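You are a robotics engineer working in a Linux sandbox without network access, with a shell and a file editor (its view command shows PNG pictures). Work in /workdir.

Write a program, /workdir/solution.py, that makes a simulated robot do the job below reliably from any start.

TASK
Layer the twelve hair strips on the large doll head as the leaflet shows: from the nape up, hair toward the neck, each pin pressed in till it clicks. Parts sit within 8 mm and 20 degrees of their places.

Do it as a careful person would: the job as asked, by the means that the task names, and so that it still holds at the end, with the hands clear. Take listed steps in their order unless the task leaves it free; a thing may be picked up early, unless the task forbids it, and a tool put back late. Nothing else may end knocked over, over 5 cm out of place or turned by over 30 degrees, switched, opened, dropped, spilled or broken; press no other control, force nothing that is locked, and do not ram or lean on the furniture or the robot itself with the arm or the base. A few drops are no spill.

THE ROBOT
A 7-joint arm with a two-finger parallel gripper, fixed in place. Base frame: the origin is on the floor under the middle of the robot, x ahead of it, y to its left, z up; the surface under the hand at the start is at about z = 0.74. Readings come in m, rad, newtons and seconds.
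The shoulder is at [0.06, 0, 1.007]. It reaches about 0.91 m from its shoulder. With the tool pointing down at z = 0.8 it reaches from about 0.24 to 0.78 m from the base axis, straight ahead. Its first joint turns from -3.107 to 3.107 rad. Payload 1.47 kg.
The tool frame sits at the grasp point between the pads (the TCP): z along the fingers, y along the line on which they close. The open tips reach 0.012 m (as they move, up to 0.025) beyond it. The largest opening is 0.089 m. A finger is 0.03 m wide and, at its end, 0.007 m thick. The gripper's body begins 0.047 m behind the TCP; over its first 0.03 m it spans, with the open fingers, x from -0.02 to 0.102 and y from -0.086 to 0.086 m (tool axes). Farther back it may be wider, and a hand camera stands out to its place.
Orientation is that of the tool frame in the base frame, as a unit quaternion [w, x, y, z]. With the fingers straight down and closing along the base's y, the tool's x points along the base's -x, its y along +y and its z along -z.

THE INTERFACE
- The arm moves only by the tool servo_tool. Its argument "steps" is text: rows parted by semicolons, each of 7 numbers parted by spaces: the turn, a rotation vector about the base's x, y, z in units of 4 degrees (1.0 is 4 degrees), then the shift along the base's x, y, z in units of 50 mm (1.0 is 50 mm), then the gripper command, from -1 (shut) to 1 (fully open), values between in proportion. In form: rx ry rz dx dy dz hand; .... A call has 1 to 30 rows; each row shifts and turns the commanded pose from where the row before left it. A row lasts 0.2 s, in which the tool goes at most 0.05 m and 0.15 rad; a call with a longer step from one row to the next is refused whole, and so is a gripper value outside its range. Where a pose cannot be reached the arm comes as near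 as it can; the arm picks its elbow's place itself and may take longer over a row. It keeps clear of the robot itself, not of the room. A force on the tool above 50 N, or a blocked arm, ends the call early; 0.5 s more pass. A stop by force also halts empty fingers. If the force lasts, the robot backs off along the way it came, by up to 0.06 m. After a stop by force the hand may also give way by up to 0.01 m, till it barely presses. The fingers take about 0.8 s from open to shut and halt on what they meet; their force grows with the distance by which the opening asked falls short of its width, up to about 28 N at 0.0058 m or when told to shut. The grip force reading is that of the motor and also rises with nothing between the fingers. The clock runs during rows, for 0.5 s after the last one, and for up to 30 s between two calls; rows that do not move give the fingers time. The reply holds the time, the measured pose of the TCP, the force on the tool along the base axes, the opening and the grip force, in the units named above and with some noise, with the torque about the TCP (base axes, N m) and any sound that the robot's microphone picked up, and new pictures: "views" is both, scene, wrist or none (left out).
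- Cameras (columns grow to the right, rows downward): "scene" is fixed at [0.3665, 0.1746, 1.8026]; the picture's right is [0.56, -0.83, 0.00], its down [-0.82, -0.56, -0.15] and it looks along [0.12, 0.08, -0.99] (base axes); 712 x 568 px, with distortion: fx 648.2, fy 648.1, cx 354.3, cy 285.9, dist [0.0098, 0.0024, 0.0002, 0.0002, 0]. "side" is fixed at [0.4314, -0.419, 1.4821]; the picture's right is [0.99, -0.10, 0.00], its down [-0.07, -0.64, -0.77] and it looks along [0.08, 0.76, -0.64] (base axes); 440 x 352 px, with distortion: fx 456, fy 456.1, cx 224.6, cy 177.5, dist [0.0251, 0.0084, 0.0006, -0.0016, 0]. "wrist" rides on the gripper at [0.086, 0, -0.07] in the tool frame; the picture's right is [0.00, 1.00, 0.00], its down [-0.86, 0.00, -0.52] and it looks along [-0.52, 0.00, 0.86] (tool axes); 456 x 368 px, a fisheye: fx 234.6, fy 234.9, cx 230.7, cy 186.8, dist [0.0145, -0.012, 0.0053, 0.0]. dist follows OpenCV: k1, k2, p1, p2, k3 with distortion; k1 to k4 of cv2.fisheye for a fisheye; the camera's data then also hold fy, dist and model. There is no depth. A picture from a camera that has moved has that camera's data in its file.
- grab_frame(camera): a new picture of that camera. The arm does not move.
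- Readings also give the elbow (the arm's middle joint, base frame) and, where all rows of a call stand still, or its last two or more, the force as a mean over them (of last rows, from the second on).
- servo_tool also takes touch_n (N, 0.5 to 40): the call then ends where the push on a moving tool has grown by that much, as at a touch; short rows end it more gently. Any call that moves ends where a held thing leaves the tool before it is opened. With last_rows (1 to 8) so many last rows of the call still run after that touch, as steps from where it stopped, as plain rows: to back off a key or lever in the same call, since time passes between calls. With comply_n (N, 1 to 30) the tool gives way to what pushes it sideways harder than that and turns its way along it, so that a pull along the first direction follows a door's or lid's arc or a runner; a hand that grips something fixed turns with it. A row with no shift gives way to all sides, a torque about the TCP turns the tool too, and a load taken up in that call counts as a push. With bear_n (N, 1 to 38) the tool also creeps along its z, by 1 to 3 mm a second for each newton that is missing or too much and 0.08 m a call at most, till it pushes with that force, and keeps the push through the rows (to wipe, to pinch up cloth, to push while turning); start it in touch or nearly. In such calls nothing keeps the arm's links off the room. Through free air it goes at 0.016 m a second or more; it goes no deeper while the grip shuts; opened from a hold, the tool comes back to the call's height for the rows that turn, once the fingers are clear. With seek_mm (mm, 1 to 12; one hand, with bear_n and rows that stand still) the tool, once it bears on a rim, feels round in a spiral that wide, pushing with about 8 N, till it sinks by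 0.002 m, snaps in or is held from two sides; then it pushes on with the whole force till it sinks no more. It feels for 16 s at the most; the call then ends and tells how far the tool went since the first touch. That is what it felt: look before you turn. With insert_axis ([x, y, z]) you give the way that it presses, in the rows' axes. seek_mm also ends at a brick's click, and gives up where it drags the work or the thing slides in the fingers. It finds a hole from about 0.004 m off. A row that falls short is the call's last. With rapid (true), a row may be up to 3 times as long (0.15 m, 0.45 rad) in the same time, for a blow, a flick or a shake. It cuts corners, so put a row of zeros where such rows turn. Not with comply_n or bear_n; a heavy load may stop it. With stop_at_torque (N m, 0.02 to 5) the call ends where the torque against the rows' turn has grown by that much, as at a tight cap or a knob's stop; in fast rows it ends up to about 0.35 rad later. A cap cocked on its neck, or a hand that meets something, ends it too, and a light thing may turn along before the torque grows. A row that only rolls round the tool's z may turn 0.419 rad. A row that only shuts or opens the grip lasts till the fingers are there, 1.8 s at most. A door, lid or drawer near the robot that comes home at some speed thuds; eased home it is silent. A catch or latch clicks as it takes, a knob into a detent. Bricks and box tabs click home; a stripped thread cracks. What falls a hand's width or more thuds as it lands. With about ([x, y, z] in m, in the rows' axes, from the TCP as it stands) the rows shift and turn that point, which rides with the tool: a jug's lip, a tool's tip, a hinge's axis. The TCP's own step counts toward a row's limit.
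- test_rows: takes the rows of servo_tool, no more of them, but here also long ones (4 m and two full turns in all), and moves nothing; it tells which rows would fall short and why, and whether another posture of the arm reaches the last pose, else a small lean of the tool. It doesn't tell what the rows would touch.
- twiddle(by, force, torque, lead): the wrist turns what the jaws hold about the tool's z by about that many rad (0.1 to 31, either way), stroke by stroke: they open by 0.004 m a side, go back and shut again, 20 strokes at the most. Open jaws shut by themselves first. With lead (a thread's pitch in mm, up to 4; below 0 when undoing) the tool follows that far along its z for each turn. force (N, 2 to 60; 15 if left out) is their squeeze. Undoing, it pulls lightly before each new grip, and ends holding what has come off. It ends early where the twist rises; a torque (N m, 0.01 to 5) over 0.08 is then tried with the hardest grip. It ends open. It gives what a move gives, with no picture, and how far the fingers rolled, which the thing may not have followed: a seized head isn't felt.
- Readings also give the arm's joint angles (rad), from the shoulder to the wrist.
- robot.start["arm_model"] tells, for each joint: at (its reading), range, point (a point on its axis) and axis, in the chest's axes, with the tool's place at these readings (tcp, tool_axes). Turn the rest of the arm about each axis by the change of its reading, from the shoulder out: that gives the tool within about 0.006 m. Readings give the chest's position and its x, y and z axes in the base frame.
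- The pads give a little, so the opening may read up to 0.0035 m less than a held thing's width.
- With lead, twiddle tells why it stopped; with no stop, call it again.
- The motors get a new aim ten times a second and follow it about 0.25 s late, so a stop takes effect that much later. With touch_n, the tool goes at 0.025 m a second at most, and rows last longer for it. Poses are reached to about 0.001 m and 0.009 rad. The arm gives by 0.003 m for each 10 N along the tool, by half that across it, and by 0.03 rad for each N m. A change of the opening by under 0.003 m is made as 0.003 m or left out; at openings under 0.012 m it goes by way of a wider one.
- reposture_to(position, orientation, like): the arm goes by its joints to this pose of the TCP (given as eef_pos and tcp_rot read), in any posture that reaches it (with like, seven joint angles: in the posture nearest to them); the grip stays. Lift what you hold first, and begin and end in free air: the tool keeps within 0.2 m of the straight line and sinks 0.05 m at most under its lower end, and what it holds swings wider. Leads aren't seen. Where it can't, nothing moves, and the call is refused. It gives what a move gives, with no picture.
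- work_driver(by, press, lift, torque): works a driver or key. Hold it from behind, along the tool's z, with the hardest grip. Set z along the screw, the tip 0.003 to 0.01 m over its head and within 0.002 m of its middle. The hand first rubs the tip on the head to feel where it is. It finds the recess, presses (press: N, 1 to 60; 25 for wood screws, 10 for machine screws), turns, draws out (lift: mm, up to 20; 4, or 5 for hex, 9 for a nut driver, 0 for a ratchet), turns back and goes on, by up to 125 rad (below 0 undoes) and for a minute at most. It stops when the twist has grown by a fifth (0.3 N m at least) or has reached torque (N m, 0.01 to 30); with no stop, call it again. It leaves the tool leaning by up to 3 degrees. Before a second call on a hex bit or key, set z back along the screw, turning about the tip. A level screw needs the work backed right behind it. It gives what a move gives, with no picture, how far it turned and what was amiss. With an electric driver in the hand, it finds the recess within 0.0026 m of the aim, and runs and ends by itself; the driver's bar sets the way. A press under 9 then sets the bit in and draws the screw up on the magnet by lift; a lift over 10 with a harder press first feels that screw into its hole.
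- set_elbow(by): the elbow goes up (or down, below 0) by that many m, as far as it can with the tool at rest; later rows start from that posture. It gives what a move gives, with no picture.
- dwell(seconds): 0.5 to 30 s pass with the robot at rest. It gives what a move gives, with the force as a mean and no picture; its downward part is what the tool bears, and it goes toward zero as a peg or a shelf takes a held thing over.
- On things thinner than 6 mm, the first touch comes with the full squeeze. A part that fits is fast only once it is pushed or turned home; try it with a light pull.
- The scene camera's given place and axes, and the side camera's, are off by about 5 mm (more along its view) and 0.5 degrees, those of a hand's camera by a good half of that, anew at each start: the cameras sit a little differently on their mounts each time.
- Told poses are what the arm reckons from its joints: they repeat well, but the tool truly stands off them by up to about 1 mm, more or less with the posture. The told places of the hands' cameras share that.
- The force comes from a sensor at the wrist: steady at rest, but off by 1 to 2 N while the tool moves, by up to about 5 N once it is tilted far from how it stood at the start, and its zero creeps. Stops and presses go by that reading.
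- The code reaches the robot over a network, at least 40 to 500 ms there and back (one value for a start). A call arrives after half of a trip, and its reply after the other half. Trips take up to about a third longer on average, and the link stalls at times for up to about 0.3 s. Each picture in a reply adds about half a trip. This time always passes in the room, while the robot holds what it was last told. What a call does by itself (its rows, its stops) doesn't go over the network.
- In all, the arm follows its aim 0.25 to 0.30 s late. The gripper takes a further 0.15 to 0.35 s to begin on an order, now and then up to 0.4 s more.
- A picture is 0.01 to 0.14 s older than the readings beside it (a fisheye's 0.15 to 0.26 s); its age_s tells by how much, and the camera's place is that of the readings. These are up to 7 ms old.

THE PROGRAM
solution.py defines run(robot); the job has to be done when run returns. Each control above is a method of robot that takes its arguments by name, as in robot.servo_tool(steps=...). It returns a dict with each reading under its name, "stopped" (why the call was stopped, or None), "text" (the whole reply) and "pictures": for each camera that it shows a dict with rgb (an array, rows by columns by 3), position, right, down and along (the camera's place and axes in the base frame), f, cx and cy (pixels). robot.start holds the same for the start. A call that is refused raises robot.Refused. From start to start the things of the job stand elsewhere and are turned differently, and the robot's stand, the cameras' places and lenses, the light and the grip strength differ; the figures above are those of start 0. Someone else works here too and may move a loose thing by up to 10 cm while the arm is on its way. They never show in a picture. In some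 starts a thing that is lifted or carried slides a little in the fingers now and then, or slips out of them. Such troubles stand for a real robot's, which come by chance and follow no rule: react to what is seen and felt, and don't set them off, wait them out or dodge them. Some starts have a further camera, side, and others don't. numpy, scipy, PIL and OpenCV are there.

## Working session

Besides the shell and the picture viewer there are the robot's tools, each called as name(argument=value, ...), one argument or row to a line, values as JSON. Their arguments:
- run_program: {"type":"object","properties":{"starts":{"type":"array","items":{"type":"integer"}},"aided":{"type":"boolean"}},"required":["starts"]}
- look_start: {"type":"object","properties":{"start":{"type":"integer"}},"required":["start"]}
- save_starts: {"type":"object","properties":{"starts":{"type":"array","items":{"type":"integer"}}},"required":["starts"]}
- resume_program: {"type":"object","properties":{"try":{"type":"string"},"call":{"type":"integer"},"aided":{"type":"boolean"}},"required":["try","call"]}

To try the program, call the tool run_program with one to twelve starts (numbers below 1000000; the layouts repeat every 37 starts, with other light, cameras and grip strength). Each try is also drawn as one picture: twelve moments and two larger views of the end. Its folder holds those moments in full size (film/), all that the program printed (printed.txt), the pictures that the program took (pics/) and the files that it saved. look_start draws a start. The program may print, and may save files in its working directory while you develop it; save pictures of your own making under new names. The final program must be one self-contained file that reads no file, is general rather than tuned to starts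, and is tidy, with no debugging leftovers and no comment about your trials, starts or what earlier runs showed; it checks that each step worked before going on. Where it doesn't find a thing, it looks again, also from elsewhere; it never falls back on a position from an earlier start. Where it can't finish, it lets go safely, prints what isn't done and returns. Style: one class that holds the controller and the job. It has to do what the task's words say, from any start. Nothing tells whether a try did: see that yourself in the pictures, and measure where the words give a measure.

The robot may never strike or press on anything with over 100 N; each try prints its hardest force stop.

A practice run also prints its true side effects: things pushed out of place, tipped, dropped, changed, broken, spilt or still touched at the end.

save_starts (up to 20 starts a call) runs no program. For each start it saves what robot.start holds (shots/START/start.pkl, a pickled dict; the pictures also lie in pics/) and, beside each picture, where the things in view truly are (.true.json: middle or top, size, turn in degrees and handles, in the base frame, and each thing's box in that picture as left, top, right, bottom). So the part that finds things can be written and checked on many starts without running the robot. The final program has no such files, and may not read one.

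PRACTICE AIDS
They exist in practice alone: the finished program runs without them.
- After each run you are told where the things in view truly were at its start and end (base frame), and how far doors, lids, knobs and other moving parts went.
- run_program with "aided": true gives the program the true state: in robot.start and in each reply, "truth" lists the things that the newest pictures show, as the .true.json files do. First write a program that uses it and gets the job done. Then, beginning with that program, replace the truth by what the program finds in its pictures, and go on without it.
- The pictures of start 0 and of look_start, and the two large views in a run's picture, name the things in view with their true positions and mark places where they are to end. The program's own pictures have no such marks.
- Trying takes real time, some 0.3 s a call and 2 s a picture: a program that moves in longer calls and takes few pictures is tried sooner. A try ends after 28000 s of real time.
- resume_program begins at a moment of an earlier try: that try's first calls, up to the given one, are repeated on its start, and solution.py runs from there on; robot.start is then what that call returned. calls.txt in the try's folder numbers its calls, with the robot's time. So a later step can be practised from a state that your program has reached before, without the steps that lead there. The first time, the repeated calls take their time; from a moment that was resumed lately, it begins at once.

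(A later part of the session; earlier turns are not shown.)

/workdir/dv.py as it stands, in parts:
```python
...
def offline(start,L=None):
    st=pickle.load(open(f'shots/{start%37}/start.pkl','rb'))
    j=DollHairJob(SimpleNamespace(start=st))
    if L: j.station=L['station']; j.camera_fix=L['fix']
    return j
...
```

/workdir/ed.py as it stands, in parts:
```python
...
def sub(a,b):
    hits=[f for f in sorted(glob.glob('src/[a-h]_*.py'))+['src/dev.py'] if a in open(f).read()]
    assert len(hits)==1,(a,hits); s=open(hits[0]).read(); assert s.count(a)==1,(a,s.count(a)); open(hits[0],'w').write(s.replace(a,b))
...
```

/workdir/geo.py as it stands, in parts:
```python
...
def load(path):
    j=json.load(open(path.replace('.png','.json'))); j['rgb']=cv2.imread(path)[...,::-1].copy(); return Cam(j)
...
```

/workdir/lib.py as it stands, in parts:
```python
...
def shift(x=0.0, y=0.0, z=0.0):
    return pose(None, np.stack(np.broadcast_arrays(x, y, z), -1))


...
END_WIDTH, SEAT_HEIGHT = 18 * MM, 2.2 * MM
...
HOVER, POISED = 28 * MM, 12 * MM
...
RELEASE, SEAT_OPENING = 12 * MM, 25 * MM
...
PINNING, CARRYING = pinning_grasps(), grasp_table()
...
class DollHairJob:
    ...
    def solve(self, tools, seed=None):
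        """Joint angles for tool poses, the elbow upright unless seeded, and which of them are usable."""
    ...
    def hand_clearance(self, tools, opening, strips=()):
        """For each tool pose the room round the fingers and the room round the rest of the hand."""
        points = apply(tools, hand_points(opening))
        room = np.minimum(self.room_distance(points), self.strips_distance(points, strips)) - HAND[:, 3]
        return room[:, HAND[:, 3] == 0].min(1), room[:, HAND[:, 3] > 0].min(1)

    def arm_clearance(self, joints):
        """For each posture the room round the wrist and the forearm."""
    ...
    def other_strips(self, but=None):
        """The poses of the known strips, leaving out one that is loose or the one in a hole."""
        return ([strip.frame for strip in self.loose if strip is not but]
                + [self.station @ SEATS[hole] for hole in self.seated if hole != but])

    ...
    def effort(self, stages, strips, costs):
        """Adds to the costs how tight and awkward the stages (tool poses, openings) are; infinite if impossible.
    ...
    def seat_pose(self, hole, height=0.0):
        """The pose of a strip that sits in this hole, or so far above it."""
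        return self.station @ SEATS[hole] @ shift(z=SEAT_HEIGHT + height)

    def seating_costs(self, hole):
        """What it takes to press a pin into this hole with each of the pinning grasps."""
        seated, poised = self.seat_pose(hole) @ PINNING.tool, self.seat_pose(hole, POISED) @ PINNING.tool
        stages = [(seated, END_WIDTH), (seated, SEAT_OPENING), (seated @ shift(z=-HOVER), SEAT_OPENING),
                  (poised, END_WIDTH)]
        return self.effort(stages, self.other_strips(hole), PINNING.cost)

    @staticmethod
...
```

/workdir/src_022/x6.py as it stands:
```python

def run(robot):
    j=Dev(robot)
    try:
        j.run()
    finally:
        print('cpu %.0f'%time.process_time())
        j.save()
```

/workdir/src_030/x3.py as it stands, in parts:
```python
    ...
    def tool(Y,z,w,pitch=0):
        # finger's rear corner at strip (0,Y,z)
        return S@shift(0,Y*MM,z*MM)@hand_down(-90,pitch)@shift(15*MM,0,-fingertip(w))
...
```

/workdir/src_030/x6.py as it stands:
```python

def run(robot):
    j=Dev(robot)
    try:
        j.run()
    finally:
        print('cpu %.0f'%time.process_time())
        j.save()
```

```bash
cd /workdir; cat src/g_hand.py; cat t68.py; cat t16.py
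```

```text
    # ---------------------------------------------------------------- handling strips

    def holding(self):
        return self.held is not None and self.opening == 0 and self.width > 0.7 * MM

    def back_off(self, target):
        """Draws the hand back to a pose in free air."""
        self.move(target, rest=1)
        self.settle()

    def feel_to(self, target, step=4 * MM):
        """Goes gently to a pose; True unless something holds the hand up short of it."""
        for _ in range(2):
            if self.move(target, step=step, rest=1, touch_n=3.5) or self.is_at(target, 1.5 * MM, 5):
                return True
            step /= 2
        return False

    def pick(self, plan):
        """Takes up a strip; True if it is in the hand."""
        strip, grasp = plan.strip, plan.grasp
        tool = strip.frame @ grasp.tool
        hover = tool @ shift(z=-HOVER)
        self.set_opening(plan.opening)
        if not self.go(hover):
            return False
        self.settle()
        strip.measured = False
        if self.feel_to(tool):
            self.set_opening(0)
            self.report("grip", grasp.name, grasp.width, self.width)
            self.held = inverse(grasp.tool)
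            if self.holding() and self.move(self.lift(strip.frame) @ self.aim, step=4 * MM, rest=1) and self.holding():
                self.loose = [other for other in self.loose if other is not strip]
                return True
            self.held = None
            self.set_opening(plan.opening)
        else:
            self.report("pick blocked", (inverse(tool) @ self.tool)[:3, 3], self.force)
        self.back_off(hover)
        return False

    def put_down(self, hole):
        """Lays the held strip on a free part of the table; True if it got there."""
        ways = [laying(inverse(self.held)[None], np.array([self.width]), *put) for put in PUTS]
        for _, way in sorted({round(way.poor[0], 3): way for way in ways}.items()):
            for tool, rest in self.best_puts(hole, way)[:16:3]:
                if not self.holding():
                    return False
                if self.go(shift(z=HOVER) @ tool) and self.holding():
                    if self.move(shift(z=8 * MM) @ tool, step=4 * MM, touch_n=5):
                        self.move(tool, step=2 * MM, touch_n=3)
                    self.report("put", self.tool @ self.held, (self.tool - tool)[2, 3], "pitch %.0f fall %.0f" % (np.degrees(np.arcsin(self.tool[2, 0])), 1e3 * apply(self.tool @ self.held, STRIP_BODY)[:, 2].min() - 740), rest)
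                    self.held = None
                    self.set_opening(way.openings[0])
                    self.back_off(self.aim @ shift(z=-HOVER))
                    self.loose.append(SimpleNamespace(frame=rest, measured=False, failures=0, pushes=0))
                    return True
        return False

    def let_go(self):
        """The last resort: lowers the held strip till it touches something, and opens the hand."""
        self.move(shift(z=TABLE_Z - self.aim[2, 3]) @ self.aim, step=4 * MM, touch_n=3)
        self.held = None
        self.set_opening(self.width + RELEASE)
        self.back_off(self.aim @ shift(z=-HOVER))

    def set_aside(self, hole):
        """Lays down what the hand still holds; False if a strip has got to an unknown place."""
        if self.holding() and not self.put_down(hole) and self.holding():
            self.let_go()
            return False
        lost, self.held = self.held is not None, None
        return not lost

    def height_over(self, hole):
        """How far the held strip stands above its seat."""
        return (inverse(self.seat_pose(hole)) @ self.tool @ self.held)[2, 3]

    def press(self, hole):
        """Feels the held strip's pin into the hole, pushes till it clicks or the force is up, and eases off."""
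        axis, free, self.clicked = self.seat_pose(hole)[:3, 2], self.force, False
        self.move(self.seat_pose(hole, -4 * MM) @ inverse(self.held), step=1.2 * MM, touch_n=3)
        self.report("touch", self.height_over(hole), (self.force - free) @ self.seat_pose(hole)[:3, :3])
        if self.height_over(hole) > 5 * MM:
            self.move(self.aim, rest=2, bear_n=12, seek_mm=4, insert_axis=(-axis).tolist())
            self.report("seek", self.height_over(hole), [l for l in self.reply["text"].splitlines() if "since" in l])
            self.aim = self.tool
        while not self.clicked and (self.force - free) @ axis < 30 and self.height_over(hole) > -4 * MM:
            if not self.move(pose(None, -2 * MM * axis) @ self.aim, step=MM, rest=1):
                break
        self.report("press", self.height_over(hole), (self.force - free) @ self.seat_pose(hole)[:3, :3], "snap" if self.clicked else "NO CLICK")
        self.move(pose(None, ((self.tool - self.aim)[:3, 3] @ axis) * axis) @ self.aim, rest=1)

    def draw_out(self, hole):
        """Pulls the held strip straight out of the hole; True if it came along."""
        self.move(pose(None, (POISED + 2 * MM) * self.seat_pose(hole)[:3, 2]) @ self.aim, step=1.5 * MM, rest=1)
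        self.report("drawn out", self.height_over(hole), self.force, self.width, self.latched)
        return self.holding()

    def pin(self, hole):
        """Presses the held strip's pin into a hole; True if it clicked and was left there."""
        overs = np.array([self.seat_pose(hole, height) @ inverse(self.held) for height in (0.06, 0.04, 0.022, POISED)])
        if not any(self.holding() and self.go(over) for over in overs[self.solve(overs)[1]]):
            return False
        if not (self.move(overs[-1], step=5 * MM, rest=1, touch_n=10) and self.holding()):
            return False
        self.settle()
        if self.futile < 3 and self.has_slid():
            return False
        latched = self.latched
        self.press(hole)
        # After a pop this strip or a neighbour is loose again, so it isn't left on the head either.
        if self.latched <= latched and (self.draw_out(hole) or not self.clicked):
            self.back_off(overs[-1])
            return False
        self.held = None
        self.set_opening(SEAT_OPENING)
        self.back_off(self.aim @ shift(z=-HOVER))
        self.seated.append(hole)
        return True

    def unpin(self, hole):
        """Takes a strip off the head and lays it down; False if the map of the strips can't be trusted any more."""
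        grasp = PINNING.tool[self.seating_costs(hole).argmin()]
        tool = self.seat_pose(hole, 1.5 * MM) @ grasp
        hover = tool @ shift(z=-HOVER)
        self.report("UNPIN", hole, self.latched)
        self.set_opening(SEAT_OPENING + 4 * MM * (self.futile % 3))
        if self.go(hover):
            self.settle()
            if self.feel_to(tool):
                self.set_opening(0)
                self.held = inverse(grasp)
                if self.draw_out(hole):
                    self.seated.remove(hole)
                    return self.set_aside(hole)
                self.held = None
            self.back_off(hover)
        self.review()
        return False

    def push(self, plan):
        """Pushes a strip along with the shut fingers, their tips just clear of what they felt under them.

        True if it went a good part of the way."""
        hover, way = plan.start @ shift(z=-HOVER), pose(None, (plan.end - plan.start)[:3, 3])
        self.set_opening(0)
        if not self.go(hover):
            return False
        self.settle()
        plan.strip.measured = False
        if self.move(shift(z=3 * MM) @ plan.start, step=4 * MM, touch_n=4):
            self.move(shift(z=-4 * MM) @ plan.start, step=MM, touch_n=3)
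        height = (self.tool - plan.start)[2, 3]
        self.report("push down", height)
        done = height < 4 * MM
        if done:
            self.aim = self.tool
            start = shift(z=max(height, -2.5 * MM) + 1.2 * MM) @ plan.start
            self.move(start)
            self.move(way @ start, step=4 * MM, rest=1, touch_n=6)
            done = np.linalg.norm((self.tool - start)[:3, 3]) > min(25 * MM, 0.7 * np.linalg.norm(way[:3, 3]))
            self.report("pushed", (self.tool - start)[:3, 3], self.force)
            plan.strip.frame = pose(None, 0.7 * (self.tool - start)[:3, 3] * [1, 1, 0]) @ plan.strip.frame
            self.move(pose(None, -2 * MM * unit(way[:3, 3])) @ self.aim)
        self.back_off(self.aim @ shift(z=-HOVER))
        return done
from dv import *
import glob,re
ev=[]; low=[]
for f in sorted(glob.glob('runs/0[23]*/full.txt')):
    R=[]
    for l in open(f):
        m=re.findall(r'\[([^\]]*)\]',l); R.append((int(l.split()[0]),np.array(m[0].split(),float),np.array(m[1].split(','),float)))
    for a,b in zip(R,R[1:]):
        d=np.linalg.norm(a[1]-b[1])
        if b[0]==a[0]+1 and 0.002<d<0.035:
            if abs(b[2][2]-a[2][2])>0.25: ev.append((f.split('/')[1][4:],b[0],round(d*1e3),a[2][3],b[2][3],round(b[2][2]-a[2][2],2),a[2][5]))
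            elif min(a[2][3],b[2][3])<0.6: low.append(min(a[2][3],b[2][3]))
print(len(ev)); [print(*e) for e in ev if e[0]!='start166' or e[1]<900][:0]
print(np.histogram(low,np.arange(0.3,0.62,0.04)))
lay=pickle.load(open('lay.pkl','rb'))
for s in range(37):
    j=offline(s); j.station=lay[s]['station']; out=[]
    for h in range(12):
        j.seated=list(range(h)); c=j.seating_costs(h); hov=j.seat_pose(h)@PINNING.tool@shift(z=-HOVER); J,u=j.solve(hov)
        cand=c<c.min()+3
        if (cand&~u).any() or not np.isfinite(c.min()): out.append('h%d ok%d bad%d best%s left %.1f/%.1f'%(h,(cand&u).sum(),(cand&~u).sum(),'OK' if u[c.argmin()] else 'BAD',np.where(u,c,np.inf).min(),c.min()))
    if out: print(s,out)
from dv import *
import time
lay=pickle.load(open('lay.pkl','rb'))
for s in map(int,sys.argv[1:]):
    j=offline(s); j.report=lambda *a:None; j.station=lay[s]['station']; j.loose=[SimpleNamespace(frame=f,failures=0,pushes=0,measured=False) for f in lay[s]['strips']]; out=[]
    for n in range(30):
        k=len(j.seated)
        if k==12: break
        t0=time.time(); p=j.choose(k,j.loose)
        if p is None: out.append('NONE'); break
        st=p.strip; tilt=np.degrees(np.arccos(st.frame[2,2]))
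        if p.grasp is None:
            f=st.frame[None]; way=(p.end-p.start)[:3,3]; L=np.linalg.norm(way)
            for d in np.arange(1,L/0.005+0.5)*0.005: e=(pose(None,way/L*d)@p.start)[None]; f=j.pushed(f,e,way[None]/L)[0]
            w=lambda f:'%d,%d'%tuple(apply(inverse(j.station)@f,STRIP_MIDDLE)[0,:2]*1e3); out.append('push%.0f(%s>%s %.0fs)'%(tilt,w(st.frame),w(f[0]),time.time()-t0)); st.frame=f[0]; st.pushes+=1; continue
        j.loose=[x for x in j.loose if x is not st]
        if p.grasp.name=='pinning': j.seated.append(k); out.append('%d:%.0f'%(k,np.degrees(np.arctan2(-p.grasp.tool[1,2],-p.grasp.tool[2,2])))); continue
        j.held=inverse(p.grasp.tool); j.width=p.grasp.width; t1=time.time(); W=min((laying(p.grasp.tool[None],np.array([j.width]),*q) for q in PUTS),key=lambda w:w.poor[0]); T=j.best_puts(k,W)
        if not len(T): out.append('NOPUT'); break
        F=T[0][0]@j.held; j.held=None; t2=np.degrees(np.arccos(F[2,2]))
        c=apply(F,STRIP_MIDDLE)[0]; yaw=np.degrees(np.arctan2(-F[0,1],F[1,1])); base=shift(c[0],c[1],0.74)@turn('z',yaw)@shift(y=-0.019)
        if t2<25 or abs(F[2,1])>0.6 or W.on_back: fr=T[0][1]
        else:
            R=turn('y',-74.5*np.sign(F[2,0]))@turn('x',6); R=shift(z=-apply(R,STRIP_BODY)[:,2].min())@R; fr=base@R
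        j.loose.append(SimpleNamespace(frame=fr,failures=0,pushes=0,measured=False))
        out.append('[%.0f>%.0f %s%d c%.1f %.1fs+%.1fs]'%(tilt,t2,p.grasp.name,p.grasp.skew,p.cost,t1-t0,time.time()-t1))
    print('L%d'%s,' '.join(out),flush=True)
```

```bash
cd /workdir; cat ed.py; cat > e_fix.py <<'EOF'
from ed import *
sub('''        stages = [(seated, END_WIDTH), (seated, SEAT_OPENING), (seated @ shift(z=-HOVER), SEAT_OPENING),
                  (poised, END_WIDTH)]
        return self.effort(stages, self.other_strips(hole), PINNING.cost)
''','''        hover = seated @ shift(z=-HOVER)
        joints, usable = self.solve(hover)
        costs = PINNING.cost + np.where(usable, 8 * np.maximum(0.75 - joints[:, 3], 0), np.inf)
        stages = [(seated, END_WIDTH), (seated, SEAT_OPENING), (hover, SEAT_OPENING), (poised, END_WIDTH)]
        return self.effort(stages, self.other_strips(hole), costs)
''')
EOF
python e_fix.py; ./mk.sh src/dev.py src/x6.py; cat > t70.py <<'EOF'
from dv import *
lay=pickle.load(open('lay.pkl','rb'))
for s in range(37):
    j=offline(s); j.station=lay[s]['station']; out=[]
    for h in range(12):
        j.seated=list(range(h)); c=j.seating_costs(h); k=c.argmin()
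        seated=j.seat_pose(h)@PINNING.tool[k]; T=np.array([seated, seated@shift(z=-HOVER), j.seat_pose(h,POISED)@PINNING.tool[k], j.seat_pose(h,0.022)@PINNING.tool[k]])
        J,u=j.solve(T)
        if J[:,3].min()<0.8 or not np.isfinite(c.min()): out.append('h%d c%.1f n%d j4 %s'%(h,c.min(),np.isfinite(c).sum(),' '.join('%.2f%s'%(a,'' if b else '!') for a,b in zip(J[:,3],u))))
    if out: print(s,out)
EOF
OMP_NUM_THREADS=1 python t70.py; OMP_NUM_THREADS=1 python t68.py | head -3
```

```text
import glob
def sub(a,b):
    hits=[f for f in sorted(glob.glob('src/[a-h]_*.py'))+['src/dev.py'] if a in open(f).read()]
    assert len(hits)==1,(a,hits); s=open(hits[0]).read(); assert s.count(a)==1,(a,s.count(a)); open(hits[0],'w').write(s.replace(a,b))
def between(a,z,b):
    "replace from a up to (not including) z; z=None: to the end of the file"
    hits=[f for f in sorted(glob.glob('src/[a-h]_*.py'))+['src/dev.py'] if a in open(f).read()]
    assert len(hits)==1,(a,hits); s=open(hits[0]).read(); assert s.count(a)==1,a
    i=s.index(a); j=len(s) if z is None else s.index(z,i); open(hits[0],'w').write(s[:i]+b+s[j:])
7 ['h9 c0.1 n14 j4 1.01 0.76 0.91 0.81']
9 ['h9 c0.5 n12 j4 1.01 0.78 0.91 0.80']
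11 ['h9 c6.9 n2 j4 0.89 0.68 0.76 0.62']
12 ['h9 c1.2 n10 j4 0.98 0.76 0.87 0.76']
13 ['h10 c0.0 n16 j4 1.01 0.78 0.93 0.84', 'h11 c0.5 n12 j4 1.01 0.80 0.91 0.81']
14 ['h9 c0.2 n14 j4 1.00 0.74 0.90 0.79']
15 ['h9 c0.1 n14 j4 1.01 0.75 0.90 0.80']
17 ['h9 c1.2 n10 j4 0.99 0.76 0.88 0.76']
18 ['h11 c5.9 n4 j4 0.81 0.63 0.65 0.39!']
19 ['h9 c0.9 n12 j4 0.91 0.71 0.80 0.68']
21 ['h9 c4.3 n6 j4 0.85 0.64 0.70 0.44', 'h10 c0.6 n12 j4 0.93 0.74 0.83 0.72']
24 ['h9 c1.1 n12 j4 0.89 0.68 0.78 0.66', 'h11 c2.1 n8 j4 1.00 0.86 0.90 0.80']
25 ['h9 c0.5 n12 j4 1.00 0.80 0.90 0.80']
26 ['h10 c0.0 n16 j4 1.01 0.79 0.93 0.85']
28 ['h9 c0.2 n14 j4 1.00 0.74 0.89 0.79']
31 ['h11 c1.6 n10 j4 0.93 0.70 0.81 0.67']
33 ['h11 c1.5 n10 j4 0.94 0.71 0.82 0.69']
12
start124 668 6 1.43 1.42 0.58 0.9
start129 659 13 1.75 1.66 -0.48 0.79
```

```bash
cd /workdir; cat src/h_job.py; nproc
```

```text
    # ---------------------------------------------------------------- the job

    def search(self, views=None):
        """Looks over the station afresh for the strips that are still loose, and further out if some are missing."""
        views, wanted = views or self.survey(SURVEY, 30), len(SEATS) - len(self.seated)
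        found = self.find_strips(views)
        if sum(misfit < 12 * GOOD_FIT for _, misfit in found) < wanted:
            found = self.find_strips(views + self.survey(OUTSKIRTS, 30))
        self.loose = [self.record(frame) for k, (frame, misfit) in enumerate(found)
                      if misfit < (12 if k < wanted else 1.5) * GOOD_FIT]
        self.report("search", len(self.loose), len(self.seated), [int(m) for _, m in found])

    def review(self):
        """Looks at the head from all round and strikes off the seats that show no strip."""
        seats = self.station @ SEATS
        spots = apply(seats, np.array(list(product((-4, 0, 4), (0, 4, 8), [SEAT_HEIGHT / MM + 7]))) * MM)
        seen, bare = np.zeros((2, len(SEATS)))
        for view in self.survey(HEAD_VIEWS):
            pixels = project(view, spots)
            facing = (unit(view.frame[:3, 3] - seats[:, :3, 3]) * seats[:, :3, 2]).sum(1) > 0.7
            shown = (sample(view.hidden, pixels) == 0) & facing[:, None]
            seen += shown.sum(1)
            bare += (shown & (sample(view.red, pixels) < RED)).sum(1)
        self.report("review", seen.astype(int).tolist(), bare.astype(int).tolist())
        self.seated = [hole for hole in self.seated if bare[hole] <= 0.5 * seen[hole]]
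        self.latched = min(self.latched, len(self.seated))

    def choose(self, hole, strips):
        """What to do next with one of these strips: take it for the hole, carry it to a free place, or push it."""
        seating = self.seating_costs(hole)
        plans = [self.best_pick(strip, PINNING, seating, seating.min() + 3) for strip in strips if strip.failures < 2]
        if any(plans):
            return min(filter(None, plans), key=lambda plan: plan.cost + 2 * plan.strip.failures - plan.strip.measured)
        for strip in sorted(strips, key=lambda s: self.crampedness(s.frame, self.other_strips(s))
                            + 2 * (s.failures + s.pushes) + 3 * (s.frame[2, 2] < -0.5)):
            least = CARRYING.cost[(strip.frame @ CARRYING.tool)[:, 2, 2] < -0.8].min()
            limit = least + 5 + strip.pushes
            plan = self.best_pick(strip, CARRYING, CARRYING.cost, limit) if strip.failures < 3 else None
            push = None if plan else self.best_push(strip)
            if not plan and (push is None or push.cost > -1):
                plan = self.best_pick(strip, CARRYING, CARRYING.cost, 99)
            plan = plan or push
            if plan:
                return plan
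        return None

    def step(self, hole):
        """Brings one strip nearer to being pinned; False if the map of the strips can't be trusted any more."""
        if not self.loose:
            return False
        plan = self.choose(hole, self.loose)
        strip = plan.strip if plan else min(self.loose, key=lambda strip: strip.failures)
        if not strip.measured:
            if not self.inspect(strip, plan.start if plan else self.tool):
                strip.failures += 1
                return False
            plan = self.choose(hole, [strip])
        if plan is None:
            strip.failures, strip.measured = strip.failures + 1, False
            return True
        self.report_plan(hole, plan)
        if plan.grasp is None:
            strip.pushes += 1
            if self.push(plan):
                strip.failures = 0
            else:
                self.mishaps.append(plan.start)
            return True
        if not self.pick(plan):
            strip.failures += 1
            self.mishaps.append(plan.start)
        elif plan.grasp.name == "pinning" and abs(self.width - plan.grasp.width) < 2.5 * MM and self.pin(hole):
            return True
        return self.set_aside(hole)

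    def work(self):
        """Finds the head and the strips and pins them; gives what kept it from being done, or None."""
        if not self.locate_station():
            return "the doll head was not found"
        for stray in (0, 20, 30):
            self.tag = "survey"
            views = self.survey(SURVEY, stray)
            self.tag = ""
            if self.calibrate(views):
                break
        else:
            return "the holes in the doll head could not be measured"
        self.report("station", self.station[:3, 3].round(4).tolist(), np.degrees(np.arctan2(self.station[1, 0], self.station[0, 0])).round(2).item().__str__())
        self.search(views)
        return self.pin_all()

    def pin_all(self):
        """Fills the holes in their order. While fewer pins are latched than strips sit on the head,
        it takes the strips off again, the last first, till the loose one is off too."""
        for _ in range(MOST_STEPS):
            count = len(self.seated)
            if self.latched < count:
                trusted = self.unpin(self.seated[-1])
            elif count < len(SEATS):
                trusted = self.step(min(set(range(len(SEATS))) - set(self.seated)))
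            else:
                self.review()
                if len(self.seated) == count:
                    return None
                trusted = False
            if not trusted:
                self.search()
            self.futile = self.futile + 1 if len(self.seated) == count else 0
            if self.futile >= (PATIENCE if self.loose else 6):
                break
        if self.latched < len(self.seated):
            return "one of them has come loose and could not be pinned afresh"
        return "the others could not be " + ("taken and pinned" if self.loose else "found")

    def finish(self):
        """Lets go of anything still held and lifts the hand clear of the work."""
        self.set_aside(0)
        if self.station is not None:
            self.survey(LAST_VIEW)

    def run(self):
        """Does the job, leaves the hand empty and clear, and tells how it ended."""
        try:
            trouble = self.work()
        except self.robot.Refused as refusal:
            trouble = f"the robot refused a move ({refusal})"
        self.finish()
        if trouble:
            print(f"Not done: {len(self.seated)} of {len(SEATS)} strips are on the head; {trouble}.")
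        else:
            print("All twelve strips are pinned.")
2
```

```bash
cd /workdir; grep -n "PINNING\b" src/*.py | head -5; grep -n -A22 "^def pinning_grasps\|^PINNING" src/b_strip.py | head -70; cat > t71.py <<'EOF'
from dv import *
lay=pickle.load(open('lay.pkl','rb'))
for s,h in ((11,9),(18,11),(18,9),(21,9)):
    j=offline(s); j.station=lay[s]['station']
    j.seated=list(range(h)); c=j.seating_costs(h)
    seated=j.seat_pose(h)@PINNING.tool; poised=j.seat_pose(h,POISED)@PINNING.tool; hov=seated@shift(z=-HOVER)
    old=j.effort([(seated, END_WIDTH), (seated, SEAT_OPENING), (hov, SEAT_OPENING), (poised, END_WIDTH)], j.other_strips(h), PINNING.cost)
    print('layout',s,'hole',h, 'station',j.station[:3,3].round(3))
    for k in range(len(c)):
        T=np.array([seated[k],hov[k],poised[k]]); J,u=j.solve(T)
        cl=[j.hand_clearance(t[None],o,j.other_strips(h)) for t,o in ((seated[k],END_WIDTH),(seated[k],SEAT_OPENING),(hov[k],SEAT_OPENING),(poised[k],END_WIDTH))]
        print(k,'lean %.0f'%np.degrees(np.arctan2(-PINNING.tool[k][1,2],-PINNING.tool[k][2,2])),'base %.1f old %.1f new %.1f'%(PINNING.cost[k],old[k],c[k]),' '.join('%.2f%s'%(a,'' if b else '!') for a,b in zip(J[:,3],u)),'fing %.1f hand %.1f arm %.1f'%(min(a[0] for a,b in cl)*1e3,min(b[0] for a,b in cl)*1e3,j.arm_clearance(J).min()*1e3))
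EOF
OMP_NUM_THREADS=1 python t71.py
```

```text
src/b_strip.py:234:PINNING, CARRYING = pinning_grasps(), grasp_table()
src/f_plan.py:42:        seated, poised = self.seat_pose(hole) @ PINNING.tool, self.seat_pose(hole, POISED) @ PINNING.tool
src/f_plan.py:45:        costs = PINNING.cost + np.where(usable, 8 * np.maximum(0.75 - joints[:, 3], 0), np.inf)
src/f_plan.py:112:                        else (places @ LYING, PINNING[[self.seating_costs(hole).argmin()]]))
src/g_hand.py:126:        grasp = PINNING.tool[self.seating_costs(hole).argmin()]
202:def pinning_grasps():
203-    """Grasps across the bound end, the camera in front of it, with which the pin can be pressed home."""
204-    rows = []
205-    for lean, corner in product(range(-14, 50, 7), (1.3, 2.8)):
206-        height = np.interp(lean, (-14, 14), (4.5, 7.3))
207-        depth = (height - corner + lean / 40) * MM / np.cos(np.radians(lean))
208-        tool = shift(0, 3.2 * MM, height * MM) @ hand_down(-90, lean) @ shift(15 * MM, 0, depth - fingertip(END_WIDTH))
209-        rows.append(("pinning", tool, END_WIDTH, (lean / 20) ** 2 + (corner - 1.3) / 2, 0))
210-    return np.rec.array(rows, dtype=GRASP)
211-
212-
213-def finger_travel(tools, ways, points, margin=0.0):
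214-    """How far the shut fingers of each tool pose go along its way till they meet each point; infinite for a miss."""
215-    faces = unit(np.array([[1, 0, 0], [-1, 0, 0], [0, 1, 0.42], [0, -1, 0.42], [0, 0, 1], [0, 0, -1]]))
216-    corners = np.array([[15, 7.5, -1.2], [-15, -7.5, -1.2], [0, 0, -45]]) * MM + [0, 0, fingertip(0)]
217-    outside = apply(inverse(tools), points) @ faces.T - (corners @ faces.T).max(0) - margin
218-    speeds = ways[:, None] @ tools[:, :3, :3] @ faces.T + 1e-9
219-    enter = np.where(speeds > 0, outside / speeds, -np.inf).max(-1)
220-    leave = np.where(speeds < 0, outside / speeds, np.inf).min(-1)
221-    return np.where(enter < leave, enter, np.inf)
222-
223-
224-def give_way(frames, contacts, steps):
--
234:PINNING, CARRYING = pinning_grasps(), grasp_table()
235-TURNING = turning_grasp()
layout 11 hole 9 station [0.451 0.41  0.74 ]
0 lean -14 base 0.5 old inf new inf 0.30! 0.30! 0.30! fing 1.5 hand 33.3 arm 158.7
1 lean -14 base 1.2 old inf new inf 0.30! 0.30! 0.30! fing 3.0 hand 34.8 arm 159.6
2 lean -7 base 0.1 old inf new inf 0.30! 0.30! 0.30! fing 3.3 hand 35.0 arm 164.2
3 lean -7 base 0.9 old inf new inf 0.30! 0.30! 0.30! fing 4.8 hand 36.5 arm 165.0
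4 lean 0 base 0.0 old inf new inf 0.30! 0.30! 0.30! fing 4.1 hand 36.4 arm 168.9
5 lean 0 base 0.7 old inf new inf 0.30! 0.30! 0.30! fing 5.6 hand 37.8 arm 169.6
6 lean 7 base 0.1 old inf new inf 0.30! 0.30! 0.30! fing 4.0 hand 37.2 arm 173.2
7 lean 7 base 0.9 old inf new inf 0.30! 0.30! 0.30! fing 5.5 hand 38.7 arm 174.0
8 lean 14 base 0.5 old inf new inf 0.30! 0.30! 0.30! fing 3.8 hand 37.6 arm 177.2
9 lean 14 base 1.2 old inf new inf 0.30! 0.30! 0.30! fing 5.3 hand 39.1 arm 178.0
10 lean 21 base 1.1 old inf new inf 0.30! 0.30! 0.30! fing 3.6 hand 33.4 arm 180.6
11 lean 21 base 1.9 old inf new inf 0.30! 0.30! 0.30! fing 5.1 hand 34.7 arm 181.6
12 lean 28 base 2.0 old inf new inf 0.30! 0.30! 0.30! fing 3.4 hand 31.4 arm 183.4
13 lean 28 base 2.7 old inf new inf 0.30! 0.30! 0.30! fing 4.9 hand 32.7 arm 184.5
14 lean 35 base 3.1 old inf new inf 0.30! 0.30! 0.30! fing 3.2 hand 29.1 arm 185.4
15 lean 35 base 3.8 old inf new inf 0.30! 0.30! 0.30! fing 4.7 hand 30.5 arm 186.6
16 lean 42 base 4.4 old inf new inf 0.45 0.26! 0.49! fing 3.1 hand 26.5 arm 187.8
17 lean 42 base 5.2 old inf new inf 0.39! 0.28! 0.28! fing 4.6 hand 28.0 arm 189.4
18 lean 49 base 6.0 old 6.4 new 6.9 0.89 0.68 0.76 fing 3.1 hand 23.6 arm 180.8
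19 lean 49 base 6.8 old 6.8 new 7.5 0.87 0.66 0.75 fing 4.4 hand 25.3 arm 183.0
layout 18 hole 11 station [0.611 0.248 0.74 ]
0 lean -14 base 0.5 old inf new inf 0.30! 0.30! 0.30! fing 1.5 hand 27.0 arm 147.2
1 lean -14 base 1.2 old inf new inf 0.30! 0.30! 0.30! fing 3.0 hand 28.6 arm 148.0
2 lean -7 base 0.1 old inf new inf 0.30! 0.30! 0.30! fing 3.1 hand 28.2 arm 155.5
3 lean -7 base 0.9 old inf new inf 0.30! 0.30! 0.30! fing 3.7 hand 29.7 arm 156.4
4 lean 0 base 0.0 old inf new inf 0.30! 0.30! 0.30! fing 3.8 hand 29.3 arm 163.5
5 lean 0 base 0.7 old inf new inf 0.30! 0.30! 0.30! fing 4.3 hand 30.8 arm 164.4
6 lean 7 base 0.1 old inf new inf 0.30! 0.30! 0.30! fing 4.0 hand 29.8 arm 170.9
7 lean 7 base 0.9 old inf new inf 0.30! 0.30! 0.30! fing 5.0 hand 31.3 arm 171.9
8 lean 14 base 0.5 old inf new inf 0.30! 0.30! 0.30! fing 3.8 hand 29.6 arm 177.4
9 lean 14 base 1.2 old inf new inf 0.30! 0.30! 0.30! fing 5.3 hand 31.0 arm 178.5
10 lean 21 base 1.1 old inf new inf 0.30! 0.30! 0.30! fing 3.6 hand 28.6 arm 183.1
11 lean 21 base 1.9 old inf new inf 0.30! 0.30! 0.30! fing 5.1 hand 30.1 arm 184.3
12 lean 28 base 2.0 old inf new inf 0.30! 0.30! 0.30! fing 3.4 hand 27.5 arm 187.6
13 lean 28 base 2.7 old inf new inf 0.30! 0.30! 0.30! fing 4.9 hand 29.0 arm 188.9
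14 lean 35 base 3.1 old inf new inf 0.26! 0.30! 0.30! fing 3.2 hand 26.1 arm 190.7
15 lean 35 base 3.8 old inf new inf 0.25! 0.30! 0.30! fing 4.7 hand 27.7 arm 192.2
16 lean 42 base 4.4 old 4.9 new 5.9 0.81 0.63 0.65 fing 3.1 hand 24.4 arm 188.4
17 lean 42 base 5.2 old 5.4 new 6.5 0.80 0.61 0.64 fing 4.6 hand 26.0 arm 190.3
18 lean 49 base 6.0 old 6.4 new 6.4 1.09 1.02 1.01 fing 3.0 hand 22.0 arm 181.9
19 lean 49 base 6.8 old 6.8 new 6.8 1.09 1.02 1.00 fing 4.4 hand 23.7 arm 184.2
layout 18 hole 9 station [0.611 0.248 0.74 ]
0 lean -14 base 0.5 old inf new inf 0.30! 0.30! 0.30! fing 1.5 hand 33.3 arm 183.2
1 lean -14 base 1.2 old inf new inf 0.30! 0.30! 0.30! fing 3.0 hand 34.8 arm 184.2
2 lean -7 base 0.1 old inf new inf 0.30! 0.30! 0.30! fing 3.3 hand 35.0 arm 194.5
3 lean -7 base 0.9 old inf new inf 0.30! 0.30! 0.30! fing 4.8 hand 36.5 arm 195.6
4 lean 0 base 0.0 old inf new inf 0.30! 0.30! 0.30! fing 4.1 hand 36.4 arm 204.5
5 lean 0 base 0.7 old inf new inf 0.30! 0.30! 0.30! fing 5.6 hand 37.8 arm 205.6
6 lean 7 base 0.1 old 0.6 new inf 0.71 0.39! 0.54 fing 4.0 hand 37.2 arm 209.8
7 lean 7 base 0.9 old 1.5 new inf 0.70 0.39! 0.51 fing 5.5 hand 38.7 arm 211.3
8 lean 14 base 0.5 old 0.6 new 0.6 1.10 1.01 1.04 fing 3.8 hand 37.6 arm 207.2
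9 lean 14 base 1.2 old 1.2 new 1.2 1.10 1.00 1.03 fing 5.3 hand 39.1 arm 208.8
10 lean 21 base 1.1 old 1.2 new 1.2 1.35 1.30 1.30 fing 3.6 hand 33.4 arm 203.8
11 lean 21 base 1.9 old 1.9 new 1.9 1.34 1.30 1.30 fing 5.1 hand 34.7 arm 205.4
12 lean 28 base 2.0 old 2.1 new 2.1 1.54 1.52 1.50 fing 3.4 hand 31.4 arm 199.3
13 lean 28 base 2.7 old 2.7 new 2.7 1.54 1.52 1.50 fing 4.9 hand 32.7 arm 201.0
14 lean 35 base 3.1 old 3.3 new 3.3 1.70 1.70 1.67 fing 3.2 hand 29.1 arm 193.1
15 lean 35 base 3.8 old 3.8 new 3.8 1.70 1.70 1.67 fing 4.7 hand 30.5 arm 194.9
16 lean 42 base 4.4 old 4.7 new 4.7 1.83 1.85 1.80 fing 3.1 hand 26.5 arm 186.0
17 lean 42 base 5.2 old 5.2 new 5.2 1.83 1.85 1.81 fing 4.6 hand 28.0 arm 188.0
18 lean 49 base 6.0 old 6.5 new 6.5 1.93 1.97 1.91 fing 3.1 hand 23.6 arm 178.1
19 lean 49 base 6.8 old 6.9 new 6.9 1.93 1.97 1.91 fing 4.4 hand 25.3 arm 180.3
layout 21 hole 9 station [ 0.611 -0.202  0.74 ]
0 lean -14 base 0.5 old inf new inf 0.30! 0.30! 0.30! fing 1.5 hand 33.3 arm 149.7
1 lean -14 base 1.2 old inf new inf 0.30! 0.30! 0.30! fing 3.0 hand 34.8 arm 150.5
2 lean -7 base 0.1 old inf new inf 0.30! 0.30! 0.30! fing 3.3 hand 35.0 arm 159.4
3 lean -7 base 0.9 old inf new inf 0.30! 0.30! 0.30! fing 4.8 hand 36.5 arm 160.2
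4 lean 0 base 0.0 old inf new inf 0.30! 0.30! 0.30! fing 4.1 hand 36.4 arm 168.8
5 lean 0 base 0.7 old inf new inf 0.30! 0.30! 0.30! fing 5.6 hand 37.8 arm 169.7
6 lean 7 base 0.1 old inf new inf 0.30! 0.30! 0.30! fing 4.0 hand 37.2 arm 177.5
7 lean 7 base 0.9 old inf new inf 0.30! 0.30! 0.30! fing 5.5 hand 38.7 arm 178.5
8 lean 14 base 0.5 old inf new inf 0.30! 0.30! 0.30! fing 3.8 hand 37.6 arm 185.5
9 lean 14 base 1.2 old inf new inf 0.30! 0.30! 0.30! fing 5.3 hand 39.1 arm 186.6
10 lean 21 base 1.1 old inf new inf 0.30! 0.30! 0.30! fing 3.6 hand 33.4 arm 192.5
11 lean 21 base 1.9 old inf new inf 0.30! 0.30! 0.30! fing 5.1 hand 34.7 arm 193.7
12 lean 28 base 2.0 old inf new inf 0.28! 0.30! 0.30! fing 3.4 hand 31.4 arm 196.7
13 lean 28 base 2.7 old inf new inf 0.27! 0.30! 0.30! fing 4.9 hand 32.7 arm 198.1
14 lean 35 base 3.1 old 3.4 new 4.3 0.85 0.64 0.70 fing 3.2 hand 29.1 arm 193.6
15 lean 35 base 3.8 old 4.0 new 5.0 0.84 0.62 0.68 fing 4.7 hand 30.5 arm 195.4
16 lean 42 base 4.4 old 4.7 new 4.7 1.12 1.04 1.04 fing 3.1 hand 26.5 arm 187.0
17 lean 42 base 5.2 old 5.2 new 5.2 1.12 1.03 1.03 fing 4.6 hand 28.0 arm 189.0
18 lean 49 base 6.0 old 6.4 new 6.4 1.32 1.27 1.25 fing 3.1 hand 23.6 arm 179.5
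19 lean 49 base 6.8 old 6.8 new 6.8 1.31 1.27 1.25 fing 4.4 hand 25.3 arm 181.8
```

```bash
cd /workdir; cat src/x6.py | head -60; cat src/dev.py | head -80; cat mk.sh; cat dv.py; cat > t72.py <<'EOF'
from dv import *
lay=pickle.load(open('lay.pkl','rb'))
for s in range(37):
    j=offline(s); j.station=lay[s]['station']; L=[]
    for h in range(12):
        j.seated=list(range(h)); c=j.seating_costs(h); lean=np.degrees(np.arctan2(-PINNING.tool[:,1,2],-PINNING.tool[:,2,2]))
        L.append(lean[np.isfinite(c)].min())
    print(s, j.station[:2,3].round(3), 'r %.3f'%np.linalg.norm(j.station[:2,3]-[0.06,0]), 'yaw %.0f'%np.degrees(np.arctan2(j.station[1,0],j.station[0,0])), np.round(L).astype(int))
EOF
OMP_NUM_THREADS=1 python t72.py
```

```text
def run(robot):
    j=Dev(robot)
    try:
        j.run()
    finally:
        print('cpu %.0f'%time.process_time())
        j.save()


import pickle, time, os
np.set_printoptions(precision=4, suppress=True, linewidth=170)
def _f(x):
    if isinstance(x,np.ndarray) and x.shape==(4,4):
        c=apply(x,STRIP_MIDDLE)[0]*1e3
        return '<%.1f %.1f %.1f y%.0f t%.0f>'%(*c,(np.degrees(np.arctan2(x[1,0],x[0,0]))+360)%360-180,np.degrees(np.arccos(np.clip(x[2,2],-1,1))))
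    if isinstance(x,np.ndarray): return '['+' '.join(_f(float(v)) for v in x)+']'
    if isinstance(x,float): return '%.1fmm'%(x*1e3) if abs(x)<0.0999 else '%.1f'%x
    return str(x)
class Dev(DollHairJob):
    def __init__(s, robot):
        s.log=[]; s.tag=''; s.clock=0; s.calls=0; s.notes=open('notes.txt','w'); s.states=[]; s.full=open('full.txt','w')
        super().__init__(robot)
    def report(s,*a):
        print('%.0f/%d'%(s.clock,s.calls-1),*map(_f,a),file=s.notes,flush=True)
    def note(s, reply):
        super().note(reply); s.clock=reply.get('clock',s.clock); s.reply=reply; s.calls+=1
        if s.stopped and 'as much as was asked' not in s.stopped: s.report('   STOP',s.stopped[:150],s.force,s.width)
        print(s.calls-1,s.clock,s.tool[:3,3],s.joints.round(2).tolist(),s.force,s.width,(s.stopped or '')[:60],file=s.full,flush=True)
        for l in reply['text'].splitlines():
            if l.startswith('heard') and l.strip()!='heard: snap': s.report('   ',l,'latched',s.latched)
    def look(s, camera='wrist'):
        v=super().look(camera); s.calls+=1; v.tag=s.tag; v.clock=s.clock; v.call=s.calls-1; v.held=s.held; s.log.append(v); return v
    def swing(s, joints, target=None):
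        ok=super().swing(joints,target)
        if not ok or np.abs(s.joints-joints).max()>0.5: s.report('   swing',ok,joints.round(2).tolist(),s.joints.tolist())
        return ok
    def go(s,target):
        ok=super().go(target)
        if not ok: s.report('   go failed',target[:3,3].round(3).tolist(),s.tool[:3,3].round(3).tolist(),s.joints.tolist())
        return ok
    def report_plan(s,k,p):
        F=inverse(s.station)@p.strip.frame; g=p.grasp
        at='at %s hair %.0f tilt %.0f fails %d'%((apply(F,STRIP_MIDDLE)[0]*1e3).round().astype(int).tolist(),np.degrees(np.arctan2(F[1,1],F[0,1])),np.degrees(np.arccos(F[2,2])),p.strip.failures)
        hand='hand %.0f,%.0f cost %.1f'%(np.degrees(np.arcsin(p.start[2,0])),np.degrees(np.arcsin(p.start[2,1])),p.cost)
        if g is None: s.report('PUSH',at,hand,'z%.0f'%((apply(p.start,FINGERTIPS)[:,2].min()-0.74)*1e3),((p.end-p.start)[:2,3]@s.station[:2,:2]*1e3).round().tolist())
        elif g.name=='pinning': s.report('PIN',k,at,hand,'lean %.0f'%np.degrees(np.arctan2(-g.tool[1,2],-g.tool[2,2])))
        else: s.report('CARRY',at,hand,g.name,'skew %d'%g.skew)
        s.states.append(dict(call=s.calls-1,loose=[dict(vars(x)) for x in s.loose],seated=list(s.seated),plan=p.start))
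    def save(s):
        pickle.dump(dict(views=[{k:x for k,x in vars(v).items() if k not in ('red','hidden')} for v in s.log],station=s.station,fix=s.camera_fix,states=s.states),open('log.pkl','wb'))
#!/bin/bash
cd /workdir; cat src/[a-y]_*.py > lib.py; cat lib.py "$@" > solution.py
import pickle, sys, cv2, numpy as np, json
from lib import *
from mont import mont
np.set_printoptions(precision=4, suppress=True, linewidth=170)
def loadlog(run):
    L=pickle.load(open(f'runs/{run}/log.pkl','rb')); L['views']=[SimpleNamespace(**v) for v in L['views']]
    for v in L['views']:
        if v.fisheye: v.red=redness(v); v.hidden=DollHairJob.hidden(v)
    return L
def offline(start,L=None):
    st=pickle.load(open(f'shots/{start%37}/start.pkl','rb'))
    j=DollHairJob(SimpleNamespace(start=st))
    if L: j.station=L['station']; j.camera_fix=L['fix']
    return j
def bgr(v,g=1.0): return np.ascontiguousarray((255*(v.rgb[...,::-1]/255.)**g).astype(np.uint8))
def dots(im,px,col=(0,255,0),s=1,r=2):
    for p in np.reshape(px,(-1,2)):
        if np.abs(p).max()<1e4: cv2.circle(im,tuple(np.round(((p+0.5)*s-0.5)*16).astype(int).tolist()),int(r*16),col,1,cv2.LINE_AA,4)
def zoom(v,c,half=0.036,n=300,g=0.7):
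    a=unit(np.asarray(c)-v.frame[:3,3]); r=unit(np.cross(a,[0,0,1])); d=np.cross(a,r)
    t=np.linspace(-half,half,n); P=np.asarray(c)+t[None,:,None]*r+t[:,None,None]*d
    uv=project(v,P).astype(np.float32)
    im=cv2.remap(bgr(v,g),uv[...,0],uv[...,1],cv2.INTER_CUBIC)
    def pr(Q):
        q=np.asarray(Q)-v.frame[:3,3]; q=q*(np.linalg.norm(np.asarray(c)-v.frame[:3,3])/(q@a))[...,None]
        return np.stack([q@r,q@d],-1)/half*(n-1)/2+(n-1)/2
    return im,pr
def label(im,t): cv2.putText(im,t,(3,14),0,0.45,(255,0,0),1,cv2.LINE_AA); return im

def overlay(v,frame,balls=None,half=0.034,n=220,g=0.7,centre=None):
    balls=FINE_BALLS if balls is None else balls
    c=apply(frame,STRIP_MIDDLE)[0] if centre is None else centre
    im,pr=zoom(v,c,half,n,g); P=apply(frame,balls[:,:3]); m=np.zeros((n,n),np.uint8); L=np.linalg.norm(c-v.frame[:3,3])
    for p,q,r in zip(pr(P),P,balls[:,3]): cv2.circle(m,tuple(np.round(p*16).astype(int).tolist()),int(16*r*L/np.linalg.norm(q-v.frame[:3,3])/half*(n-1)/2),1,-1,8,4)
    cv2.drawContours(im,cv2.findContours(m,cv2.RETR_EXTERNAL,cv2.CHAIN_APPROX_NONE)[0],-1,(0,255,0),1)
    a,b=pr(apply(frame,np.array([[0,0,0],[0,0,-10.3]])*MM)); dots(im,[a,b],(255,0,0),r=1.5)
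    return im
def describe(frame):
    c=apply(frame,STRIP_MIDDLE)[0]
    return '[%.1f %.1f %.1f] yaw %.1f tilt %.1f'%(*(c*1e3),np.degrees(np.arctan2(frame[1,0],frame[0,0]))+180,np.degrees(np.arccos(frame[2,2])))
def truth(start):
    T=[]
    import glob
    for f in glob.glob(f'shots/{start%37}/pics/*.true.json'):
        for t in json.load(open(f))['things']:
            if 'strip' in t['name'] and not any(np.allclose(t['centre'],u['centre']) for u in T): T.append(t)
    return T
def versus(frame,T):
    c=apply(frame,np.array([[0,19.5,0.5]])*MM)[0]; t=min(T,key=lambda t:np.linalg.norm(c-t['centre']))
    yaw=np.degrees(np.arctan2(frame[1,0],frame[0,0]))+180
    return (c-t['centre'])*1e3,(yaw-t['yaw']+180)%360-180,np.degrees(np.arccos(frame[2,2]))-t['tilt'],t['tilt']
0 [0.505 0.289] r 0.530 yaw 45 [-14 -14 -14 -14 -14 -14  -7 -14 -14  21   7   7]
1 [0.434 0.36 ] r 0.519 yaw 45 [-14 -14 -14 -14 -14 -14 -14 -14 -14  14   0   7]
2 [0.251 0.461] r 0.499 yaw 90 [-14 -14 -14 -14 -14 -14 -14 -14 -14  14  -7  -7]
3 [0.504 0.361] r 0.572 yaw 45 [-14 -14 -14 -14 -14 -14   0  -7  -7  28  14  14]
4 [0.398 0.324] r 0.468 yaw 45 [-14 -14 -14 -14 -14 -14 -14 -14 -14   0  -7   0]
5 [ 0.411 -0.202] r 0.405 yaw 0 [-14 -14 -14 -14 -14 -14 -14 -14 -14 -14 -14 -14]
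6 [0.539 0.254] r 0.542 yaw 45 [-14 -14 -14 -14 -14 -14   0 -14 -14  28   7   7]
7 [0.468 0.252] r 0.480 yaw 45 [-14 -14 -14 -14 -14 -14 -14 -14 -14   7  -7  -7]
8 [ 0.218 -0.362] r 0.395 yaw -45 [-14 -14 -14 -14 -14 -14 -14 -14 -14 -14 -14 -14]
9 [0.504 0.218] r 0.494 yaw 45 [-14 -14 -14 -14 -14 -14 -14 -14 -14  14  -7  -7]
10 [0.503 0.217] r 0.493 yaw 45 [-14 -14 -14 -14 -14 -14 -14 -14 -14  14  -7  -7]
11 [0.451 0.41 ] r 0.566 yaw 90 [-14 -14 -14  -7 -14 -14  21 -14 -14  49   7 -14]
12 [0.538 0.183] r 0.512 yaw 45 [-14 -14 -14 -14 -14 -14  -7 -14 -14  21   0  -7]
13 [0.561 0.097] r 0.510 yaw 0 [-14 -14 -14 -14 -14 -14 -14 -14 -14   0   0  14]
14 [0.469 0.253] r 0.481 yaw 45 [-14 -14 -14 -14 -14 -14 -14 -14 -14   7  -7  -7]
15 [0.468 0.253] r 0.480 yaw 45 [-14 -14 -14 -14 -14 -14 -14 -14 -14   7  -7  -7]
16 [0.468 0.323] r 0.520 yaw 45 [-14 -14 -14 -14 -14 -14 -14 -14 -14  14   0   7]
17 [0.538 0.183] r 0.511 yaw 45 [-14 -14 -14 -14 -14 -14  -7 -14 -14  21   0  -7]
18 [0.611 0.248] r 0.604 yaw 0 [-14 -14 -14 -14 -14  -7 -14   0  14  14  21  42]
19 [0.397 0.465] r 0.574 yaw 45 [-14 -14 -14 -14 -14 -14  -7  -7   0  14  14  28]
20 [0.327 0.325] r 0.421 yaw 45 [-14 -14 -14 -14 -14 -14 -14 -14 -14 -14 -14 -14]
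21 [ 0.611 -0.202] r 0.587 yaw 0 [-14 -14 -14 -14 -14 -14   7  -7 -14  35  14  14]
22 [0.362 0.289] r 0.418 yaw 45 [-14 -14 -14 -14 -14 -14 -14 -14 -14 -14 -14 -14]
23 [0.575 0.218] r 0.559 yaw 45 [-14 -14 -14 -14 -14 -14   7 -14 -14  35   7   7]
24 [0.398 0.466] r 0.575 yaw 45 [-14 -14 -14 -14 -14 -14  -7  -7   0  14  14  28]
25 [0.468 0.325] r 0.522 yaw 45 [-14 -14 -14 -14 -14 -14 -14 -14 -14  14   7   7]
26 [0.561 0.097] r 0.511 yaw 0 [-14 -14 -14 -14 -14 -14 -14 -14 -14   0   0  14]
27 [0.303 0.46 ] r 0.521 yaw 90 [-14 -14 -14 -14 -14 -14   0 -14 -14  28   0  -7]
28 [0.469 0.253] r 0.481 yaw 45 [-14 -14 -14 -14 -14 -14 -14 -14 -14   7  -7  -7]
29 [0.352 0.411] r 0.504 yaw 90 [-14 -14 -14 -14 -14 -14  -7 -14 -14  28  -7 -14]
30 [0.503 0.289] r 0.529 yaw 45 [-14 -14 -14 -14 -14 -14  -7 -14 -14  21   7   7]
31 [0.327 0.465] r 0.536 yaw 45 [-14 -14 -14 -14 -14 -14 -14 -14  -7   7   7  21]
32 [0.469 0.394] r 0.568 yaw 45 [-14 -14 -14 -14 -14 -14  -7  -7  -7  21  14  21]
33 [0.327 0.465] r 0.536 yaw 45 [-14 -14 -14 -14 -14 -14 -14 -14  -7   7   7  21]
34 [ 0.46  -0.152] r 0.428 yaw 0 [-14 -14 -14 -14 -14 -14 -14 -14 -14  -7 -14 -14]
35 [0.504 0.147] r 0.468 yaw 45 [-14 -14 -14 -14 -14 -14 -14 -14 -14   7 -14 -14]
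36 [0.432 0.289] r 0.471 yaw 45 [-14 -14 -14 -14 -14 -14 -14 -14 -14   0  -7  -7]
```

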